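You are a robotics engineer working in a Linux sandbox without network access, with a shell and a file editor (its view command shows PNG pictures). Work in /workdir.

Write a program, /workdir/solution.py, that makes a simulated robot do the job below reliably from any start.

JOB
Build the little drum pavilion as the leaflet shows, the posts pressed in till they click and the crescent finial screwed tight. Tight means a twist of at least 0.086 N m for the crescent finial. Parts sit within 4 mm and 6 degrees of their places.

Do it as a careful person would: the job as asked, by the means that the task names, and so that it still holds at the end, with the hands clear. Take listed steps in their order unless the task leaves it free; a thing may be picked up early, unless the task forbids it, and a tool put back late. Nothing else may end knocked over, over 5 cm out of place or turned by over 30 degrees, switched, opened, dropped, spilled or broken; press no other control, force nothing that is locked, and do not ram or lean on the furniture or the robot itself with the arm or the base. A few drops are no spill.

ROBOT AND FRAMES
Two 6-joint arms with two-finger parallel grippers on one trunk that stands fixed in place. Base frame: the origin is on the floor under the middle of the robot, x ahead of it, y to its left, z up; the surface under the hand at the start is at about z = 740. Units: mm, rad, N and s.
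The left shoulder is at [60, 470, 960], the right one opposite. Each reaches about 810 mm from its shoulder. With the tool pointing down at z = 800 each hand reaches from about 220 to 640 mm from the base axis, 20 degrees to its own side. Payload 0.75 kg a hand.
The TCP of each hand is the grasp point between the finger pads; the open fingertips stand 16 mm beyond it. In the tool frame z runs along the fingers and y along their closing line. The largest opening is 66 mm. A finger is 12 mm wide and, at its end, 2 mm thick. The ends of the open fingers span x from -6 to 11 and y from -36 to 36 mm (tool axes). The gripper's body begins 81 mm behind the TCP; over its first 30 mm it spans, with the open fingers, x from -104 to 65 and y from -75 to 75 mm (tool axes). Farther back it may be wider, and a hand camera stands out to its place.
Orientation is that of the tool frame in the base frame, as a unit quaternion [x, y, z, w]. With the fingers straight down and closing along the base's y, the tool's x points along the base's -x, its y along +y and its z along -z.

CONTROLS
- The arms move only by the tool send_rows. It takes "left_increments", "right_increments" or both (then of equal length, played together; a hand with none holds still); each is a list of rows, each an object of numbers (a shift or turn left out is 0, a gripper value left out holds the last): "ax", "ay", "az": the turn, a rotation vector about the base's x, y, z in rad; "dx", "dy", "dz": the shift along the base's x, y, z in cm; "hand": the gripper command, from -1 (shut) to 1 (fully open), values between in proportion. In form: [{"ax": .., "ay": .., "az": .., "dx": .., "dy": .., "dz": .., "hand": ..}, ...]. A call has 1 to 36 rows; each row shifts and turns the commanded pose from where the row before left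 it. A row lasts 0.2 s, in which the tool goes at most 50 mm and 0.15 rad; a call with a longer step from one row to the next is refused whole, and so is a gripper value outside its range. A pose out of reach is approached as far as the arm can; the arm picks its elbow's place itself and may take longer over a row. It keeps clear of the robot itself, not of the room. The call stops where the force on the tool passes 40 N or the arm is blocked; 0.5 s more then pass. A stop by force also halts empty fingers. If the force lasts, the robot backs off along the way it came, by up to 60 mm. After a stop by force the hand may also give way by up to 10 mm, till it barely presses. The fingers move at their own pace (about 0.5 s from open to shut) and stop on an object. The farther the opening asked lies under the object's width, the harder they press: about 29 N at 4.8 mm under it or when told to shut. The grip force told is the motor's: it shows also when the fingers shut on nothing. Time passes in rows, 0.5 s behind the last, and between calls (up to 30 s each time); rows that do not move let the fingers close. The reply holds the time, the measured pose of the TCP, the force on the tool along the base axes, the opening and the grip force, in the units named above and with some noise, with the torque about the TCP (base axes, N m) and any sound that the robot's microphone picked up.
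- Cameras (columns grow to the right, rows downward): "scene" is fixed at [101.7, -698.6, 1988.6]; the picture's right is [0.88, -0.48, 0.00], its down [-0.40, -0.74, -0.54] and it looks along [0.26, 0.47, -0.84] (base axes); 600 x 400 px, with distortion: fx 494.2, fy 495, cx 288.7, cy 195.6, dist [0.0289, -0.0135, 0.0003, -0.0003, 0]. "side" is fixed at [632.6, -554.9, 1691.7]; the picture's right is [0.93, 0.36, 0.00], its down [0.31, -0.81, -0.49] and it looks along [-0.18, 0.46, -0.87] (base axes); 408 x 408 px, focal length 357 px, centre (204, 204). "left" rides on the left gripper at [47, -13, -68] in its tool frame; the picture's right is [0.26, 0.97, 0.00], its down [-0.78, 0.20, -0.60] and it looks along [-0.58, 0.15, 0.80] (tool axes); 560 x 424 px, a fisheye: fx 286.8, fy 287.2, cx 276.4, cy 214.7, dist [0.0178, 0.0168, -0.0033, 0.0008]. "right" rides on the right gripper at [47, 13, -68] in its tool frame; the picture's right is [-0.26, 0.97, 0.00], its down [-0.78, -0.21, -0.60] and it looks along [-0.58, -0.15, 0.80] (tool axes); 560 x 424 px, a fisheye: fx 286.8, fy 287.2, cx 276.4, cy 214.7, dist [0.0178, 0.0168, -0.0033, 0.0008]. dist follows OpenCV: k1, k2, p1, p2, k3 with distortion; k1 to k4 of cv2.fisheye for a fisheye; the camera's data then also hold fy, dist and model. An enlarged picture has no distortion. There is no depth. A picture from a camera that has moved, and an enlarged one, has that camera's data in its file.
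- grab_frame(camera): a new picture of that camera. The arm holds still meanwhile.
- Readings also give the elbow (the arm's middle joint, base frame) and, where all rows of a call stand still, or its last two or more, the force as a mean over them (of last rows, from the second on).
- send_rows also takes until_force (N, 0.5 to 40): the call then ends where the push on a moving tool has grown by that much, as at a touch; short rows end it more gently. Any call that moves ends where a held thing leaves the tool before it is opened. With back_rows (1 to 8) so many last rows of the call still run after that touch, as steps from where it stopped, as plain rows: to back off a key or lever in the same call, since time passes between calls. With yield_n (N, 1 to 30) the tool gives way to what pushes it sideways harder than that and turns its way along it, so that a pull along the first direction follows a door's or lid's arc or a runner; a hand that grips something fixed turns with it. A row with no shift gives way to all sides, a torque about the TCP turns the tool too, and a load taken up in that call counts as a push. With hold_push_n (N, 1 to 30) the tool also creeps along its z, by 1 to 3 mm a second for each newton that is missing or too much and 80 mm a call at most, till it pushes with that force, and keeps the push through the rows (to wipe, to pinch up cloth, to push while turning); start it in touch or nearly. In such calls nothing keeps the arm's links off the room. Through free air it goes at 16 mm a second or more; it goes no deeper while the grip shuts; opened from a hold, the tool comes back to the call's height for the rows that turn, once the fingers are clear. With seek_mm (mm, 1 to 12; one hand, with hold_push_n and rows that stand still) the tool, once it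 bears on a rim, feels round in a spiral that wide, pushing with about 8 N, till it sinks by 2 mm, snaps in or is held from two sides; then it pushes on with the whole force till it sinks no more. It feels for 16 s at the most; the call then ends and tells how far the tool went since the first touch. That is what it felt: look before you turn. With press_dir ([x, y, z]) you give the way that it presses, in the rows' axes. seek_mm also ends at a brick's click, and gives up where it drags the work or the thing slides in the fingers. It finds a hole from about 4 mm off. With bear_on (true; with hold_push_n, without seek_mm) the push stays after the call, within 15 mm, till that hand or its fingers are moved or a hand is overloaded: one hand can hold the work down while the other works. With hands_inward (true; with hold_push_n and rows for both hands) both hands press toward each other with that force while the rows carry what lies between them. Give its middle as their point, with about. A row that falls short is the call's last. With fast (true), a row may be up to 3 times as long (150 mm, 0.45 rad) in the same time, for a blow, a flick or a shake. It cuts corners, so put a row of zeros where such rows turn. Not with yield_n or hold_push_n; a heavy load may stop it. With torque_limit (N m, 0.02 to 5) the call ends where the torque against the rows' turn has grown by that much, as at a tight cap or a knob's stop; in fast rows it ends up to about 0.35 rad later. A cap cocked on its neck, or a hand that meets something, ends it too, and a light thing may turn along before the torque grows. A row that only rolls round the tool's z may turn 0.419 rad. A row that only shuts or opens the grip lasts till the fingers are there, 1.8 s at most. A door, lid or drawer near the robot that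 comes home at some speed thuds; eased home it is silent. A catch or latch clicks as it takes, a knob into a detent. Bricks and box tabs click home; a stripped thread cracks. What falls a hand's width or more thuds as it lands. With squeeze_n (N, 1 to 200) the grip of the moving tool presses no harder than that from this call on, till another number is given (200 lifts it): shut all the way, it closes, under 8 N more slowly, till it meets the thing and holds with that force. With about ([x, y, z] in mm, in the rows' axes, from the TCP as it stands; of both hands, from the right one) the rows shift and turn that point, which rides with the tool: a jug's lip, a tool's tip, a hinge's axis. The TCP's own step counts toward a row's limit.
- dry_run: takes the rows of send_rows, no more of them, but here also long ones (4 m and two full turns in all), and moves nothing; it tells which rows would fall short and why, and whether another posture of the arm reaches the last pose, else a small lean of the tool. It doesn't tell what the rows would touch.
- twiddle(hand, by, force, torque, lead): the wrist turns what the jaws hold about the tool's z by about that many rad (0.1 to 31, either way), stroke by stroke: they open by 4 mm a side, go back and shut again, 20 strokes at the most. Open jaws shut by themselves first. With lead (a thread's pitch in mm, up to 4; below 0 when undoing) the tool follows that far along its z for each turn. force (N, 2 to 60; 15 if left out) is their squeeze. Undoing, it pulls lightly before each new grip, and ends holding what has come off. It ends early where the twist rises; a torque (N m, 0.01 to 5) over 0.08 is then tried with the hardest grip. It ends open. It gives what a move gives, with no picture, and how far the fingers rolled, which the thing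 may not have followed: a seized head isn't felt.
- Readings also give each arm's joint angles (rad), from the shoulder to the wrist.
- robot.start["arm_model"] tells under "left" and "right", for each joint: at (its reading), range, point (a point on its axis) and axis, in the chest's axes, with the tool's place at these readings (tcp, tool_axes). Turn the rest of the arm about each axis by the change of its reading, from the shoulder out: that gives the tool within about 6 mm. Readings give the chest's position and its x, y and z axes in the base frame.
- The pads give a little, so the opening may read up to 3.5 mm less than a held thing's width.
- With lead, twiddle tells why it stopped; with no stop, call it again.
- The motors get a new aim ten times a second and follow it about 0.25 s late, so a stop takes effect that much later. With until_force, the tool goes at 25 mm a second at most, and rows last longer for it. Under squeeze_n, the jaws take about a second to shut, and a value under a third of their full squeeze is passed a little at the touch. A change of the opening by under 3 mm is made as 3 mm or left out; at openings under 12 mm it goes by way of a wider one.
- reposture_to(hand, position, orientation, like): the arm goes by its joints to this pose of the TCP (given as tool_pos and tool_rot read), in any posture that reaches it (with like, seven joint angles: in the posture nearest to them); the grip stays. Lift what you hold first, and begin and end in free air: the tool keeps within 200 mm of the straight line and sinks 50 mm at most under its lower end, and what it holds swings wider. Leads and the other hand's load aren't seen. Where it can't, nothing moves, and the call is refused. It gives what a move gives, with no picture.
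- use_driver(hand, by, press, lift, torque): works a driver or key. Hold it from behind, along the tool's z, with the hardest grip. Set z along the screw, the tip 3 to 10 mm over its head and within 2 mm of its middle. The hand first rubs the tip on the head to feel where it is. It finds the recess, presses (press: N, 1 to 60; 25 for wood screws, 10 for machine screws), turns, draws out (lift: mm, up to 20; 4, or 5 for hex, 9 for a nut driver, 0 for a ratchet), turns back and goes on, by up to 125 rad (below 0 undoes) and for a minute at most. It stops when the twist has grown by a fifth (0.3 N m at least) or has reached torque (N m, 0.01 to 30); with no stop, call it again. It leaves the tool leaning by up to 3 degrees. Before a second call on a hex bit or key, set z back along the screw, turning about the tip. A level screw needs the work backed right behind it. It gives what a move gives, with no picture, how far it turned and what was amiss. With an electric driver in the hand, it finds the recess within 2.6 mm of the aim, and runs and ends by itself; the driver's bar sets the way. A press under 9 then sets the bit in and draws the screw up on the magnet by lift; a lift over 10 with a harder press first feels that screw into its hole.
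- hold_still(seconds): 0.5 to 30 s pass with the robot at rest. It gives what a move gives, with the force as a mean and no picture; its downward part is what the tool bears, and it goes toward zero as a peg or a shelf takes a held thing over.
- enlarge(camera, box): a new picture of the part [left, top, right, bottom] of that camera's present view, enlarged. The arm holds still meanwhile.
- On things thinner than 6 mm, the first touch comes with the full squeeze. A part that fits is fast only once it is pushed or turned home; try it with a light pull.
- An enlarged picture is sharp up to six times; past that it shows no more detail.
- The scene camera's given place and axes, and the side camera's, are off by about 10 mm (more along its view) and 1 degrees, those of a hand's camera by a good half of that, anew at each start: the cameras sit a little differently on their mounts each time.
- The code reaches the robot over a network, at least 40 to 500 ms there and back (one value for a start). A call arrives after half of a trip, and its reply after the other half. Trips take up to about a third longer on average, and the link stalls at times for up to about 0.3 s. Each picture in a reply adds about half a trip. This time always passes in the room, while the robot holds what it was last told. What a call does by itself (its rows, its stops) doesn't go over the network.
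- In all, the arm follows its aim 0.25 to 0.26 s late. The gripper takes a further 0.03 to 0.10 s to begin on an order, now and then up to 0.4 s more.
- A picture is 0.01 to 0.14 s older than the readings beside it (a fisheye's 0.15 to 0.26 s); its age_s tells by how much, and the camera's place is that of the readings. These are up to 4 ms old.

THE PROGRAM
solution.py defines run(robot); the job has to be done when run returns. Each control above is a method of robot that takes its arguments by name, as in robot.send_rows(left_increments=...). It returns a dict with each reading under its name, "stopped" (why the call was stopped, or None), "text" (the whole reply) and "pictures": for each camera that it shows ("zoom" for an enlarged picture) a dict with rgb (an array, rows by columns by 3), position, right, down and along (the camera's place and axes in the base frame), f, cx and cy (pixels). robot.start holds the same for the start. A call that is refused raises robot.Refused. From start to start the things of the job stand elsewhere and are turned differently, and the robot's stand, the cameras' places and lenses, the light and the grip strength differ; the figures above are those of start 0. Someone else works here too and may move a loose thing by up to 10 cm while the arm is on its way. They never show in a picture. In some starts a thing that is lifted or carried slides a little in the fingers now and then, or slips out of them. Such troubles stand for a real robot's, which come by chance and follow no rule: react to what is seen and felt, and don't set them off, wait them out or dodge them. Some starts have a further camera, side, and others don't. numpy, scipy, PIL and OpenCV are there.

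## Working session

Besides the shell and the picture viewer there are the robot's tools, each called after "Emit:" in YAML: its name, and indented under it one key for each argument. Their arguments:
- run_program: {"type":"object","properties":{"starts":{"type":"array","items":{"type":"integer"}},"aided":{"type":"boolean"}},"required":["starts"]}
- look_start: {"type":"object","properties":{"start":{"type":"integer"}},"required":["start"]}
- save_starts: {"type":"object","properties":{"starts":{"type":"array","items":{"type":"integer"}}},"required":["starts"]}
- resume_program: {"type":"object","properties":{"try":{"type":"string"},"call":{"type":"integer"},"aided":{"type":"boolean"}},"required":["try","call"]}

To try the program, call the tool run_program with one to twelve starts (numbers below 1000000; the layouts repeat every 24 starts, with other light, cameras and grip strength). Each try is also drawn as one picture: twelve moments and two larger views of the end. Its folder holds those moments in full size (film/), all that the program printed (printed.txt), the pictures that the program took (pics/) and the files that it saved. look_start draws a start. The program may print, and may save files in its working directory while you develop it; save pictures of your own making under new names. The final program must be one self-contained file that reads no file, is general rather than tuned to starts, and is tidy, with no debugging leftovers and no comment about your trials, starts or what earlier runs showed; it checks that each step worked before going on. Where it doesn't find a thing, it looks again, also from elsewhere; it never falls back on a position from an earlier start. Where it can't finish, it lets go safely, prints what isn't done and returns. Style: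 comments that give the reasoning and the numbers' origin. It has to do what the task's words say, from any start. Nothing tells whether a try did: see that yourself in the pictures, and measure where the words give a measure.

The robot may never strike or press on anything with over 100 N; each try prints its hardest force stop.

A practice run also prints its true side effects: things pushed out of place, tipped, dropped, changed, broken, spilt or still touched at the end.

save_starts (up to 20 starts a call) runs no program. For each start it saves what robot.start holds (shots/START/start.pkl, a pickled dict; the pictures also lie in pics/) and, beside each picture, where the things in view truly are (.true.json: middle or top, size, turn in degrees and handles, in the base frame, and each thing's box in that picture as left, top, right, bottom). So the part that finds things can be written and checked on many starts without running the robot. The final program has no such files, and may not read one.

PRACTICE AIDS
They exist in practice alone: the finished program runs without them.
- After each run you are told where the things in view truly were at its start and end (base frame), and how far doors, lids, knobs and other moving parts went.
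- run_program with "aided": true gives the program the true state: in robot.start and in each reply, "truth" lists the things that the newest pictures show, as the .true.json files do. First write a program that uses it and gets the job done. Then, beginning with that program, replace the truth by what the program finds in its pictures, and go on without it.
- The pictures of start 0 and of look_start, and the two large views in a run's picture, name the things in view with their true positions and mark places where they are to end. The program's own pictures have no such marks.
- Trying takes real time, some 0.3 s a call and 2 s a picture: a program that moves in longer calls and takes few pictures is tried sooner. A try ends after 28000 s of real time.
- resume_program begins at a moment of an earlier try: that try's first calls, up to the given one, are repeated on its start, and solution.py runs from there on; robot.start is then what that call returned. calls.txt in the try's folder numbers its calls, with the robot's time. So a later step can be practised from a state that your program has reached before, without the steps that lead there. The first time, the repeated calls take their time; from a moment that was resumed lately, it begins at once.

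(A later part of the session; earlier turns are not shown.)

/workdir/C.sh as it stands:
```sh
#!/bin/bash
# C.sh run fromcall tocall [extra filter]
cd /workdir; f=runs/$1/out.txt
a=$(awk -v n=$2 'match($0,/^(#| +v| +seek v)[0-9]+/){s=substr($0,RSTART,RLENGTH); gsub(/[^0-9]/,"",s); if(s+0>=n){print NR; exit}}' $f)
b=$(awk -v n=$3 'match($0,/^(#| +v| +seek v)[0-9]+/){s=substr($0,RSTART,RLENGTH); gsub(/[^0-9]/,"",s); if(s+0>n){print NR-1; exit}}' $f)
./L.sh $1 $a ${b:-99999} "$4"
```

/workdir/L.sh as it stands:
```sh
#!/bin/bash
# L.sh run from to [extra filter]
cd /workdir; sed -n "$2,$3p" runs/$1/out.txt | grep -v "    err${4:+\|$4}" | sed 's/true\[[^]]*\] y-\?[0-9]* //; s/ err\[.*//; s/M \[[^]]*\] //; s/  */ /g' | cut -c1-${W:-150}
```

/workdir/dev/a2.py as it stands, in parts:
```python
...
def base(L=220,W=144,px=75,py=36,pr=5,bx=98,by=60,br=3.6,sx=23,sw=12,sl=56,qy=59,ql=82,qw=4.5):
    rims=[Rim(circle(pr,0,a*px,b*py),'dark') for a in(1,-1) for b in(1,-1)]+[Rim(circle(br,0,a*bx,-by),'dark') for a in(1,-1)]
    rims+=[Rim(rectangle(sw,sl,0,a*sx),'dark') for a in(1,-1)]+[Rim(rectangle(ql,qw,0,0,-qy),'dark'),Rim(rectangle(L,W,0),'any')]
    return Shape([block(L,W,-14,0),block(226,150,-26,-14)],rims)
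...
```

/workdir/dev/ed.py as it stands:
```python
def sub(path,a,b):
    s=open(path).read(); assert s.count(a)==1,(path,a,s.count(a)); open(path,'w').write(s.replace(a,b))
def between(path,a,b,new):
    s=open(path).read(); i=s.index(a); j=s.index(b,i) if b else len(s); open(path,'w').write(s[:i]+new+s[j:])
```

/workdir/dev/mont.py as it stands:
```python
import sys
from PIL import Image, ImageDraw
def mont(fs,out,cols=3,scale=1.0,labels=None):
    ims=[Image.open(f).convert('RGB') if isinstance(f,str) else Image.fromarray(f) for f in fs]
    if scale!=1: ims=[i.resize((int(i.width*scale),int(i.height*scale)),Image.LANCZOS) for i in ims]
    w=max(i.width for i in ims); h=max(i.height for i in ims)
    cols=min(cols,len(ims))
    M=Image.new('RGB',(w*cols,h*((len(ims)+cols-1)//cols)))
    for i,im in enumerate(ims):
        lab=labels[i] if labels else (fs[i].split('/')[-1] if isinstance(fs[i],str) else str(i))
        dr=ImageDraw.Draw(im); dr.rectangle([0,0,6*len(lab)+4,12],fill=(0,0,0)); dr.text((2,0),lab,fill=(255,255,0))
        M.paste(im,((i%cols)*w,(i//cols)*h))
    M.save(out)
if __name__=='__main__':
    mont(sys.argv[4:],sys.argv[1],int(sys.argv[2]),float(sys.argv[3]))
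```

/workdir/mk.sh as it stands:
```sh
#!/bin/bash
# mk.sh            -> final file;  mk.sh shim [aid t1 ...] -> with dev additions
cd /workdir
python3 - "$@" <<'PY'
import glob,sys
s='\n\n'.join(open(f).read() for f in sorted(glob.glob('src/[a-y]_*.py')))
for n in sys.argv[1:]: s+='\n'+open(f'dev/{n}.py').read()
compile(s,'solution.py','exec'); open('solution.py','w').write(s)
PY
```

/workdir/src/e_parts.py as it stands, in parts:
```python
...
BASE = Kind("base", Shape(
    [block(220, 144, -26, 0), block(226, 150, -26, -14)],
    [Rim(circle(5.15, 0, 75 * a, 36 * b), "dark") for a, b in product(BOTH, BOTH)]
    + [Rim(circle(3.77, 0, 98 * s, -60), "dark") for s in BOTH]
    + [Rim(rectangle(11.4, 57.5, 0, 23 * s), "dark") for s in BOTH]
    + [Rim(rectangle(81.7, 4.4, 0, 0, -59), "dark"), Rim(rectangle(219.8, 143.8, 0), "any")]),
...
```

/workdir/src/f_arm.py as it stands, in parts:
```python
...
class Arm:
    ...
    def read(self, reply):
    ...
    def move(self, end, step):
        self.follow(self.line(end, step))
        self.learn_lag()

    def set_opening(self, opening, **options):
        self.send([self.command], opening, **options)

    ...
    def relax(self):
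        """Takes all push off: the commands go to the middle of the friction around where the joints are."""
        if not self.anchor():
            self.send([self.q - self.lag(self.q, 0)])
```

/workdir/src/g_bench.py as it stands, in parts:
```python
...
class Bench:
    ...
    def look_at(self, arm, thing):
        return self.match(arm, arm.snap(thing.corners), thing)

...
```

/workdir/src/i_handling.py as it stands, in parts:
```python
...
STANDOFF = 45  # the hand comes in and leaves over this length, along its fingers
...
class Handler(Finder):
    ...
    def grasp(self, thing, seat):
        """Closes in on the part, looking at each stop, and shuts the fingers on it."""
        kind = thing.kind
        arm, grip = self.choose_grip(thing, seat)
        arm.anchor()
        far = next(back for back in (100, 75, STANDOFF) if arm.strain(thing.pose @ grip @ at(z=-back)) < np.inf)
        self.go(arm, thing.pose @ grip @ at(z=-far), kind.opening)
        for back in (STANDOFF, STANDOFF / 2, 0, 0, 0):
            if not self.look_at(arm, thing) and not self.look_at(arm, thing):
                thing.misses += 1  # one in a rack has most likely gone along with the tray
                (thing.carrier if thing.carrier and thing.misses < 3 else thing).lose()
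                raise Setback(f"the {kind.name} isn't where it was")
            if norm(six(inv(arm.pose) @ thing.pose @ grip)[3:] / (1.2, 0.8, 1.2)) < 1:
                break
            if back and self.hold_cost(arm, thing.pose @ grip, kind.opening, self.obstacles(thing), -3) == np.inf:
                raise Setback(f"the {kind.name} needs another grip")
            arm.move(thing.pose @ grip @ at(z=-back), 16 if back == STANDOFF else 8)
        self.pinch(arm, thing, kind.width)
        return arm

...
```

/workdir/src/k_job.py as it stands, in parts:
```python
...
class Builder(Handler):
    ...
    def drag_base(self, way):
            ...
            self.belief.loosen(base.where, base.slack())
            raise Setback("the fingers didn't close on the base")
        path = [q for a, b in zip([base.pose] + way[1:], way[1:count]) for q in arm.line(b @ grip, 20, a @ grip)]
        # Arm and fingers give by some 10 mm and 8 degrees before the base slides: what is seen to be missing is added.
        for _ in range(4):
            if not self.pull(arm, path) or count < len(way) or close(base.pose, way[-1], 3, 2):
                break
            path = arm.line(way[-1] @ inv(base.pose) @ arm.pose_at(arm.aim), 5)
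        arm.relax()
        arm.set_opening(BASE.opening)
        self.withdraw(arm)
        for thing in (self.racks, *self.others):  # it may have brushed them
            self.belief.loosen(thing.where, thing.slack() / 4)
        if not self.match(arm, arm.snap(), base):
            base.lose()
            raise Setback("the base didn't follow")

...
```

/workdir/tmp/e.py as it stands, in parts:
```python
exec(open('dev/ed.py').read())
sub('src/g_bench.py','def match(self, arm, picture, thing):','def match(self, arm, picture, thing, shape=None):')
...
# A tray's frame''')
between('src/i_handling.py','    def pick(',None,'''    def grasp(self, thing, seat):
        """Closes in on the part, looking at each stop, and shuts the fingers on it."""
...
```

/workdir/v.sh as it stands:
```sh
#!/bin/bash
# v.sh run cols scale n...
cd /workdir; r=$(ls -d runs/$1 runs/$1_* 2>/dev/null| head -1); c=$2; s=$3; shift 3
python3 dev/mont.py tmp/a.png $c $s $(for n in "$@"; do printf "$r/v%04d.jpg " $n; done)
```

Emit:
run_program:
  starts: [41,42,43,48,49,50]
  aided: true

```text
start 41: the program ran to its end; ended at 1490 s after 1066 calls; force stops 0; side effects: none; picture: runs/036_start41/film.png
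truly, at the start (base frame, mm): drum stand base middle [418.0, -82.0, 753.0], turned -98.0 degrees; drum cradle middle [517.0, 285.0, 783.0], turned -89.0 degrees; drum cradle middle [519.0, 225.0, 783.0], turned -89.0 degrees; little drum middle [405.0, 258.0, 774.0], turned -89.0 degrees; front plaque middle [403.0, 137.0, 768.0], turned -89.0 degrees; drum beater middle [520.0, 160.0, 785.0], turned -89.0 degrees; drum beater middle [521.0, 110.0, 785.0], turned -89.0 degrees; roof beam middle [348.0, -339.0, 754.0], turned 91.0 degrees; roof beam middle [394.0, -401.0, 754.0], turned -103.0 degrees; little roof middle [563.0, -391.0, 794.0], turned -95.0 degrees; little dome middle [419.0, -243.0, 758.0], turned 161.0 degrees; dark post middle [615.0, 292.0, 819.0], turned -89.0 degrees; dark post middle [616.0, 237.0, 819.0], turned -89.0 degrees; dark post middle [617.0, 182.0, 819.0], turned -89.0 degrees; dark post middle [618.0, 127.0, 819.0], turned -89.0 degrees; crescent finial middle [459.0, -355.0, 765.0], turned -124.0 degrees
truly, at the end (base frame, mm): drum stand base middle [374.0, -64.0, 753.0], turned -103.0 degrees; drum cradle middle [379.0, -42.0, 787.0], turned -103.0 degrees; drum cradle middle [369.0, -87.0, 787.0], turned -103.0 degrees; little drum middle [375.0, -63.0, 835.0], turned -103.0 degrees; front plaque middle [317.0, -51.0, 772.0], turned 77.0 degrees; drum beater middle [336.0, 45.0, 789.0], turned -103.0 degrees; drum beater middle [293.0, -147.0, 789.0], turned -119.0 degrees; roof beam middle [409.0, -73.0, 885.0], turned 77.0 degrees; roof beam middle [339.0, -57.0, 885.0], turned -103.0 degrees; little roof middle [373.0, -65.0, 930.0], turned -104.0 degrees; little dome middle [374.0, -65.0, 954.0], turned -35.0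 degrees; dark post middle [355.0, 17.0, 821.0], turned -132.0 degrees; dark post middle [425.0, 1.0, 821.0], turned 138.0 degrees; dark post middle [322.0, -130.0, 821.0], turned -118.0 degrees; dark post middle [393.0, -145.0, 821.0], turned -135.0 degrees; crescent finial middle [373.0, -65.0, 984.0], turned -126.0 degrees
331 put in a beater: the left arm doesn't reach
1051 the finial is tight: 0.17 N m

start 42: the program ran to its end; ended at 479 s after 275 calls; force stops 0; side effects: none; picture: runs/036_start42/film.png
truly, at the start (base frame, mm): drum stand base middle [491.0, 0.0, 753.0], turned -103.0 degrees; drum cradle middle [568.0, 375.0, 783.0], turned -88.0 degrees; drum cradle middle [570.0, 315.0, 783.0], turned -88.0 degrees; little drum middle [457.0, 346.0, 774.0], turned -88.0 degrees; front plaque middle [455.0, 226.0, 768.0], turned -88.0 degrees; drum beater middle [572.0, 250.0, 785.0], turned -88.0 degrees; drum beater middle [574.0, 200.0, 785.0], turned -88.0 degrees; roof beam middle [390.0, -287.0, 754.0], turned -92.0 degrees; roof beam middle [442.0, -290.0, 754.0], turned -92.0 degrees; little roof middle [632.0, -292.0, 794.0], turned 78.0 degrees; little dome middle [497.0, -202.0, 761.0], turned -22.0 degrees; dark post middle [666.0, 383.0, 819.0], turned -88.0 degrees; dark post middle [667.0, 328.0, 819.0], turned -88.0 degrees; dark post middle [669.0, 273.0, 819.0], turned -88.0 degrees; dark post middle [671.0, 218.0, 819.0], turned -88.0 degrees; crescent finial middle [501.0, -292.0, 765.0], turned -90.0 degrees
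truly, at the end (base frame, mm): drum stand base middle [419.0, 8.0, 753.0], turned -100.0 degrees; drum cradle middle [424.0, 31.0, 787.0], turned -100.0 degrees; drum cradle middle [415.0, -15.0, 787.0], turned -100.0 degrees; little drum middle [420.0, 9.0, 836.0], turned -100.0 degrees; front plaque middle [455.0, 225.0, 768.0], turned -88.0 degrees; drum beater middle [572.0, 250.0, 785.0], turned -88.0 degrees; drum beater middle [574.0, 200.0, 785.0], turned -88.0 degrees; roof beam middle [390.0, -287.0, 754.0], turned -92.0 degrees; roof beam middle [442.0, -290.0, 754.0], turned -92.0 degrees; little roof middle [632.0, -292.0, 794.0], turned 78.0 degrees; little dome middle [497.0, -202.0, 761.0], turned -22.0 degrees; dark post middle [666.0, 383.0, 819.0], turned -88.0 degrees; dark post middle [667.0, 328.0, 819.0], turned -88.0 degrees; dark post middle [669.0, 273.0, 819.0], turned -88.0 degrees; dark post middle [671.0, 218.0, 819.0], turned -88.0 degrees; crescent finial middle [501.0, -292.0, 765.0], turned -90.0 degrees
206 put in a plaque: the plaque isn't where it was
221 put in a plaque: the plaque isn't where it was
236 put in a plaque: the plaque isn't where it was
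272 put in a plaque: the plaque isn't where it was
273 Giving up: no success in 5 tries. Not done: put in a plaque; put in a beater; put in a beater; put in a post; put in a post; put in a post; put in a post; check the parts on the base; put in a beam; put in a beam; put in a roof; put in a dome; put in a finial; screw the finial tight; check the pavilion

start 43: the program ran to its end; ended at 200 s after 109 calls; force stops 0; side effects: bedug drum on the floor; picture: runs/036_start43/film.png
truly, at the start (base frame, mm): drum stand base middle [496.0, 74.0, 753.0], turned 156.0 degrees; drum cradle middle [571.0, 436.0, 783.0], turned -85.0 degrees; drum cradle middle [576.0, 376.0, 783.0], turned -85.0 degrees; little drum middle [436.0, 460.0, 774.0], turned -22.0 degrees; front plaque middle [466.0, 281.0, 768.0], turned -85.0 degrees; drum beater middle [582.0, 311.0, 785.0], turned -85.0 degrees; drum beater middle [586.0, 261.0, 785.0], turned -85.0 degrees; roof beam middle [392.0, -188.0, 754.0], turned -95.0 degrees; roof beam middle [444.0, -193.0, 754.0], turned -95.0 degrees; little roof middle [606.0, -208.0, 794.0], turned -95.0 degrees; little dome middle [506.0, -128.0, 761.0], turned 17.0 degrees; dark post middle [668.0, 449.0, 819.0], turned -85.0 degrees; dark post middle [673.0, 394.0, 819.0], turned -85.0 degrees; dark post middle [677.0, 339.0, 819.0], turned -85.0 degrees; dark post middle [682.0, 284.0, 819.0], turned -85.0 degrees; crescent finial middle [492.0, -248.0, 765.0], turned 85.0 degrees
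truly, at the end (base frame, mm): drum stand base middle [496.0, 74.0, 753.0], turned 156.0 degrees; drum cradle middle [571.0, 436.0, 783.0], turned -85.0 degrees; drum cradle middle [576.0, 376.0, 783.0], turned -85.0 degrees; little drum middle [128.0, 389.0, 27.0], turned 67.0 degrees; front plaque middle [466.0, 281.0, 768.0], turned -85.0 degrees; drum beater middle [582.0, 311.0, 785.0], turned -85.0 degrees; drum beater middle [586.0, 261.0, 785.0], turned -85.0 degrees; roof beam middle [392.0, -188.0, 754.0], turned -95.0 degrees; roof beam middle [444.0, -193.0, 754.0], turned -95.0 degrees; little roof middle [606.0, -208.0, 794.0], turned -95.0 degrees; little dome middle [506.0, -128.0, 761.0], turned 17.0 degrees; dark post middle [668.0, 449.0, 819.0], turned -85.0 degrees; dark post middle [673.0, 394.0, 819.0], turned -85.0 degrees; dark post middle [677.0, 339.0, 819.0], turned -85.0 degrees; dark post middle [682.0, 284.0, 819.0], turned -85.0 degrees; crescent finial middle [492.0, -248.0, 765.0], turned 85.0 degrees
107 Giving up: the drum is nowhere to be seen. Not done: keep the drum from rolling; set the base in reach; put in a cradle; put in a cradle; put in a drum; put in a plaque; put in a beater; put in a beater; put in a post; put in a post; put in a post; put in a post; check the parts on the base; put in a beam; put in a beam; put in a roof; put in a dome; put in a finial; screw the finial tight; check the pavilion

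start 48: the program ran to its end; ended at 512 s after 286 calls; force stops 0; side effects: none; picture: runs/036_start48/film.png
truly, at the start (base frame, mm): drum stand base middle [420.0, -99.0, 753.0], turned 165.0 degrees; drum cradle middle [506.0, 283.0, 783.0], turned -80.0 degrees; drum cradle middle [516.0, 223.0, 783.0], turned -80.0 degrees; little drum middle [419.0, 442.0, 767.0], turned 17.0 degrees; front plaque middle [414.0, 120.0, 768.0], turned -80.0 degrees; drum beater middle [526.0, 159.0, 785.0], turned -80.0 degrees; drum beater middle [535.0, 110.0, 785.0], turned -80.0 degrees; roof beam middle [352.0, -380.0, 754.0], turned -90.0 degrees; roof beam middle [404.0, -380.0, 754.0], turned -90.0 degrees; little roof middle [567.0, -380.0, 794.0], turned -90.0 degrees; little dome middle [429.0, -242.0, 758.0], turned -168.0 degrees; dark post middle [601.0, 304.0, 819.0], turned -80.0 degrees; dark post middle [610.0, 249.0, 819.0], turned -80.0 degrees; dark post middle [619.0, 195.0, 819.0], turned -80.0 degrees; dark post middle [628.0, 141.0, 819.0], turned -80.0 degrees; crescent finial middle [452.0, -392.0, 765.0], turned 115.0 degrees
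truly, at the end (base frame, mm): drum stand base middle [370.0, -85.0, 753.0], turned -111.0 degrees; drum cradle middle [379.0, -64.0, 787.0], turned -111.0 degrees; drum cradle middle [362.0, -107.0, 787.0], turned -111.0 degrees; little drum middle [370.0, -86.0, 836.0], turned -111.0 degrees; front plaque middle [432.0, 123.0, 758.0], turned -80.0 degrees; drum beater middle [526.0, 159.0, 785.0], turned -80.0 degrees; drum beater middle [535.0, 110.0, 785.0], turned -80.0 degrees; roof beam middle [352.0, -380.0, 754.0], turned -90.0 degrees; roof beam middle [404.0, -380.0, 754.0], turned -90.0 degrees; little roof middle [567.0, -380.0, 794.0], turned -90.0 degrees; little dome middle [429.0, -242.0, 758.0], turned -168.0 degrees; dark post middle [601.0, 304.0, 819.0], turned -80.0 degrees; dark post middle [610.0, 249.0, 819.0], turned -80.0 degrees; dark post middle [619.0, 195.0, 819.0], turned -80.0 degrees; dark post middle [628.0, 141.0, 819.0], turned -80.0 degrees; crescent finial middle [452.0, -392.0, 765.0], turned 115.0 degrees
245 put in a plaque: the plaque isn't where it was
265 put in a plaque: the plaque isn't where it was
275 put in a plaque: the plaque isn't where it was
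284 put in a plaque: the plaque isn't where it was
284 Giving up: no success in 5 tries. Not done: put in a plaque; put in a beater; put in a beater; put in a post; put in a post; put in a post; put in a post; check the parts on the base; put in a beam; put in a beam; put in a roof; put in a dome; put in a finial; screw the finial tight; check the pavilion

start 49: the program ran to its end; ended at 438 s after 270 calls; force stops 0; side effects: none; picture: runs/036_start49/film.png
truly, at the start (base frame, mm): drum stand base middle [527.0, 86.0, 753.0], turned 8.0 degrees; drum cradle middle [587.0, 484.0, 783.0], turned -90.0 degrees; drum cradle middle [587.0, 424.0, 783.0], turned -90.0 degrees; little drum middle [428.0, 468.0, 774.0], turned -106.0 degrees; front plaque middle [469.0, 339.0, 768.0], turned -90.0 degrees; drum beater middle [587.0, 359.0, 785.0], turned -90.0 degrees; drum beater middle [586.0, 309.0, 785.0], turned -90.0 degrees; roof beam middle [428.0, -195.0, 754.0], turned -91.0 degrees; roof beam middle [480.0, -196.0, 754.0], turned -91.0 degrees; little roof middle [619.0, -303.0, 794.0], turned -89.0 degrees; little dome middle [554.0, -81.0, 761.0], turned -95.0 degrees; dark post middle [685.0, 488.0, 819.0], turned -90.0 degrees; dark post middle [684.0, 433.0, 819.0], turned -90.0 degrees; dark post middle [684.0, 378.0, 819.0], turned -90.0 degrees; dark post middle [684.0, 323.0, 819.0], turned -90.0 degrees; crescent finial middle [528.0, -201.0, 765.0], turned 166.0 degrees
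truly, at the end (base frame, mm): drum stand base middle [447.0, 84.0, 753.0], turned -108.0 degrees; drum cradle middle [455.0, 106.0, 787.0], turned -108.0 degrees; drum cradle middle [441.0, 62.0, 787.0], turned -108.0 degrees; little drum middle [447.0, 83.0, 836.0], turned 72.0 degrees; front plaque middle [496.0, 342.0, 756.0], turned -85.0 degrees; drum beater middle [587.0, 359.0, 785.0], turned -90.0 degrees; drum beater middle [586.0, 309.0, 785.0], turned -90.0 degrees; roof beam middle [428.0, -195.0, 754.0], turned -91.0 degrees; roof beam middle [480.0, -196.0, 754.0], turned -91.0 degrees; little roof middle [619.0, -303.0, 794.0], turned -89.0 degrees; little dome middle [554.0, -81.0, 761.0], turned -95.0 degrees; dark post middle [685.0, 488.0, 819.0], turned -90.0 degrees; dark post middle [684.0, 433.0, 819.0], turned -90.0 degrees; dark post middle [684.0, 378.0, 819.0], turned -90.0 degrees; dark post middle [684.0, 323.0, 819.0], turned -90.0 degrees; crescent finial middle [528.0, -201.0, 765.0], turned 166.0 degrees
81 set the base in reach: the left arm was stopped: stopped in row 3 (left hand): the held thing left the tool; the commanded pose is now the measured one
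241 put in a plaque: the plaque isn't where it was
250 put in a plaque: the plaque isn't where it was
259 put in a plaque: the plaque isn't where it was
268 put in a plaque: the plaque isn't where it was
268 Giving up: no success in 5 tries. Not done: put in a plaque; put in a beater; put in a beater; put in a post; put in a post; put in a post; put in a post; check the parts on the base; put in a beam; put in a beam; put in a roof; put in a dome; put in a finial; screw the finial tight; check the pavilion

start 50: the program ran to its end; ended at 1643 s after 1039 calls; force stops 0; side effects: none; picture: runs/036_start50/film.png
truly, at the start (base frame, mm): drum stand base middle [443.0, 46.0, 753.0], turned -11.0 degrees; drum cradle middle [485.0, 380.0, 783.0], turned -94.0 degrees; drum cradle middle [481.0, 320.0, 783.0], turned -94.0 degrees; little drum middle [371.0, 362.0, 774.0], turned -94.0 degrees; front plaque middle [359.0, 243.0, 768.0], turned -94.0 degrees; drum beater middle [477.0, 255.0, 785.0], turned -94.0 degrees; drum beater middle [474.0, 205.0, 785.0], turned -94.0 degrees; roof beam middle [353.0, -217.0, 754.0], turned -107.0 degrees; roof beam middle [399.0, -249.0, 754.0], turned -94.0 degrees; little roof middle [562.0, -260.0, 794.0], turned -94.0 degrees; little dome middle [455.0, -202.0, 761.0], turned -94.0 degrees; dark post middle [583.0, 379.0, 819.0], turned -94.0 degrees; dark post middle [579.0, 324.0, 819.0], turned -94.0 degrees; dark post middle [576.0, 269.0, 819.0], turned -94.0 degrees; dark post middle [572.0, 214.0, 819.0], turned -94.0 degrees; crescent finial middle [448.0, -302.0, 765.0], turned 86.0 degrees
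truly, at the end (base frame, mm): drum stand base middle [351.0, 33.0, 753.0], turned -90.0 degrees; drum cradle middle [352.0, 56.0, 787.0], turned -90.0 degrees; drum cradle middle [352.0, 10.0, 787.0], turned -90.0 degrees; little drum middle [352.0, 33.0, 835.0], turned -90.0 degrees; front plaque middle [292.0, 32.0, 772.0], turned 90.0 degrees; drum beater middle [290.0, 131.0, 789.0], turned -121.0 degrees; drum beater middle [292.0, -65.0, 789.0], turned -78.0 degrees; roof beam middle [315.0, 33.0, 885.0], turned -90.0 degrees; roof beam middle [387.0, 33.0, 885.0], turned 90.0 degrees; little roof middle [351.0, 33.0, 930.0], turned -91.0 degrees; little dome middle [351.0, 34.0, 954.0], turned 7.0 degrees; dark post middle [315.0, 108.0, 821.0], turned -134.0 degrees; dark post middle [387.0, 109.0, 821.0], turned 136.0 degrees; dark post middle [316.0, -42.0, 821.0], turned -134.0 degrees; dark post middle [388.0, -41.0, 821.0], turned -166.0 degrees; crescent finial middle [351.0, 33.0, 984.0], turned 67.0 degrees
226 put in a plaque: the plaque isn't where it was
1025 the finial is tight: 0.17 N m
```

```bash
cd /workdir && W=170 ./C.sh 036_start49 72 90 | head -30; echo; W=230 ./C.sh 036_start42 190 222 "^#" | head -30
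```

```text
#72 t122 l move/drag_base 2 p [527.9 98.6 789.2] F [-8.8 6.2 2.0] o 40.9 0.1 
 v73 l base ok 0.98/169/0.7 d [-0.0 0.2 -0.1 0.1 -0.2 0.1] T0
#74 t124 l move/drag_base 4 p [528.1 95.4 772.6] F [-10.7 6.5 2.3] o 40.9 0.0 
#75 t125 l set_opening/drag_base 1 p [528.2 95.1 772.6] F [-13.9 10.5 2.3] o 34.6 21.6 
#76 t132 l pull/drag_base 31 p [455.4 94.1 773.9] F [-9.4 9.9 1.3] o 42.0 21.6 
 v77 l base ok 0.12/17/2.2 0.97/171/3.4 d [ 0.1 0.2 20.7 -1.6 5.2 0.0] T0
#78 t133 l anchor/relax 0 p [455.9 94.2 773.8] F [ 5.0 -5.0 -1.7] o 41.3 22.2 
#79 t134 l set_opening/drag_base 1 p [455.9 94.3 773.8] F [ 5.7 -3.6 -0.6] o 41.3 21.5 
#80 t136 l move/withdraw 9 p [457.0 96.9 782.8] F [ 0.9 -1.9 0.0] o 41.3 0.0 stopped in row 3 (left hand): the held thing left the tool; the commanded pose is now the mea
#81 t137 l anchor/move 0 p [457.2 96.7 783.3] F [ 5.1 -4.5 -0.9] o 41.3 0.0 
>>> set the base in reach: the left arm was stopped: stopped in row 3 (left hand): the held thing left the tool; the commanded pose is now the measured one
#82 t140 l move/back_off 12 p [464.2 95.0 826.1] F [-6.6 5.9 -0.1] o 41.3 0.0 
#83 t142 r go/park 6 p [ 359.0 -299.9 1067.5] F [-4.6 -2.0 -2.9] o 66.1 0.0 
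#84 t145 l go/drag_base 8 p [458.5 98.1 818.9] F [ 9.5 -9.3 -2.3] o 41.3 0.0 
 v85 l base ok 0.15/27/2.3 0.94/166/3.4 d [ 0.1 0.1 -9.8 -4.2 1.1 -0.3] T0
#86 t148 l move/drag_base 10 p [458.4 100.8 795.1] F [ 1.5 -1.2 2.4] o 41.3 0.0 
 v87 l base ok 0.95/159/0.5 d [ 0.0 0.1 -0.1 -0.4 0.1 -0.0] T0
#88 t149 l move/drag_base 2 p [458.3 100.9 792.3] F [ 1.0 -2.8 1.5] o 41.3 0.0 
 v89 l base ok 0.95/159/0.4 d [ 0.0 0.1 -0.0 -0.2 0.0 -0.2] T0
#90 t151 l move/drag_base 4 p [458.5 101.0 774.7] F [ 0.7 -1.8 3.2] o 41.3 0.1 

 v191 l base ok 0.98/157/0.6 d [ 0.1 -0.0 -0.0 -0.0 -0.0 -0.1] T0
 v191 l drum ok 0.82/120/0.3 0.82/119/0.2 d [ 0.1 0.1 -0.0 0.1 0.0 0.0] T5
 v192 r base ok 0.96/94/0.7 d [ 0.0 -0.0 0.2 -0.1 0.3 -0.2] T0
 v192 r drum ok 0.78/108/1.4 0.79/110/0.7 d [ 0.2 -0.1 -0.1 0.5 -0.2 0.3] T5
 miss 1.0 0.3 [ 0.4 0.0 -0.1 -0.6 0.5 0.2]
 v195 l base ok 0.84/185/0.3 0.85/186/0.1 d [ 0.0 -0.0 -0.1 -0.0 0.1 0.0] T0
 v195 l drum ok 0.81/128/1.6 0.87/136/0.2 d [ 5.3 -0.1 0.0 -0.3 0.0 0.2] T4
 v196 r base ok 0.95/93/0.8 d [-0.0 -0.0 0.1 -0.1 0.1 -0.4] T0
 v196 r drum ok 0.82/142/0.7 0.80/138/0.4 d [-0.0 -0.0 -0.0 0.3 -0.2 0.1] T4
STEP put in a plaque 196 t321
 v199 l plaque ok 0.93/127/0.6 d [ 0.0 0.2 0.2 -0.6 -1.2 -0.7] T0
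 v201 l plaque ok 0.90/100/0.3 d [-0.1 0.0 -0.0 -0.1 -0.3 -0.3] T0
 v203 l plaque ok 0.81/81/0.5 0.80/78/0.2 d [-0.0 -0.0 -0.0 0.2 -0.6 0.1] T0
 v205 l plaque NO 0.40/34/0.2 0.42/37/1.1 d [-0.0 0.0 -0.0 0.0 0.0 0.0] T0
 v206 l plaque NO 0.34/29/0.3 0.34/30/1.1 d [-0.0 0.0 -0.0 0.0 0.0 0.0] T0
>>> put in a plaque: the plaque isn't where it was
 seek v211 l tray with the racks found 4s 0.99/0.92 0.61/0.00 0.99/0.92 0.33/0.00 0.56/0.25 0.99/0.92 0.52/0.31 0.22/0.00 0.99/0.99/3.7* 0.99/0.99/3.7* 0.99/0.99/3.7* [ 0.0 -0.0 -87.9 548.8 292.0 748.0] 
 v214 l plaque ok 0.93/129/0.3 d [ 0.1 -0.1 -0.2 -0.2 0.2 -0.1] T0
 v216 l plaque ok 0.85/93/0.3 0.86/95/0.1 d [ 0.0 0.0 -0.0 0.1 0.0 0.3] T0
 v218 l plaque ok 0.84/81/0.9 0.83/81/0.2 d [-0.0 -0.0 0.3 0.7 0.4 -0.2] T0
 v220 l plaque NO 0.39/33/0.2 0.41/35/0.1 d [0.0 0.0 0.0 0.0 0.0 0.0] T0
 v221 l plaque NO 0.41/35/0.2 0.44/37/0.1 d [0.0 0.0 0.0 0.0 0.0 0.0] T0
>>> put in a plaque: the plaque isn't where it was
```

```bash
cd /workdir && ./v.sh 036_start42 3 0.6 201 203 205
```

```text
(no output)
```

View /workdir/tmp/a.png

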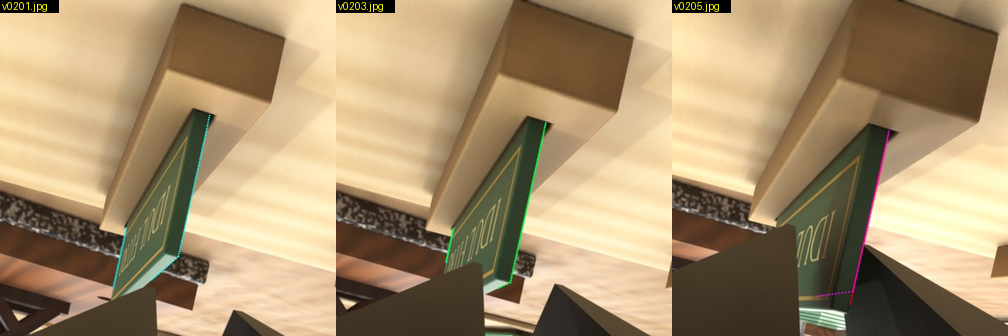

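```bash
cd /workdir && python3 - <<'E'
exec(open('dev/ed.py').read())
sub('src/i_handling.py','''        for back in (STANDOFF, STANDOFF / 2, 0, 0, 0):
            if not self.look_at(arm, thing) and not self.look_at(arm, thing):
''','''        for stop, back in enumerate((STANDOFF, STANDOFF / 2, 0, 0, 0)):
            seen = self.look_at(arm, thing) or self.look_at(arm, thing)
            # The fingers hide more and more of it. From the last stops on, the width that they close on is the check.
            if not seen and stop < max(1, 3 - thing.misses):
''')
sub('src/k_job.py','''        arm.relax()
        arm.set_opening(BASE.opening)
''','''        arm.relax()
        if arm.opening > BASE.width + 2:  # the base has pried a weak grip open; the fingers can't part till they are square
            arm.move(base.pose @ grip, 10)
            arm.relax()
        arm.set_opening(BASE.opening)
''')
E
./mk.sh shim; for r in 41 50; do grep "seek" runs/036_start$r/out.txt | tail -n +10 | awk '{print $2,$4,$5,$6}' | tr '\n' ';'; echo; done
```

```text
v71 cradle found 2s;v158 drum found 2s;v220 plaque found 5s;v273 beater found 1s;v454 post found 1s;v619 beam found 1s;v700 roof found 1s;v754 dome found 0s;v807 finial found 1s;
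v73 cradle found 2s;v162 drum found 2s;v214 plaque found 3s;v232 plaque found 4s;v283 beater LOST 1s;v288 beater LOST 1s;v293 beater LOST 1s;v298 beater LOST 1s;v303 beater LOST 1s;v308 beater LOST 1s;v311 beater LOST 0s;v316 beater LOST 1s;v321 beater LOST 1s;v324 beater found 1s;v459 post found 1s;v606 beam found 1s;v685 roof found 2s;v733 dome found 1s;v781 finial found 1s;
```

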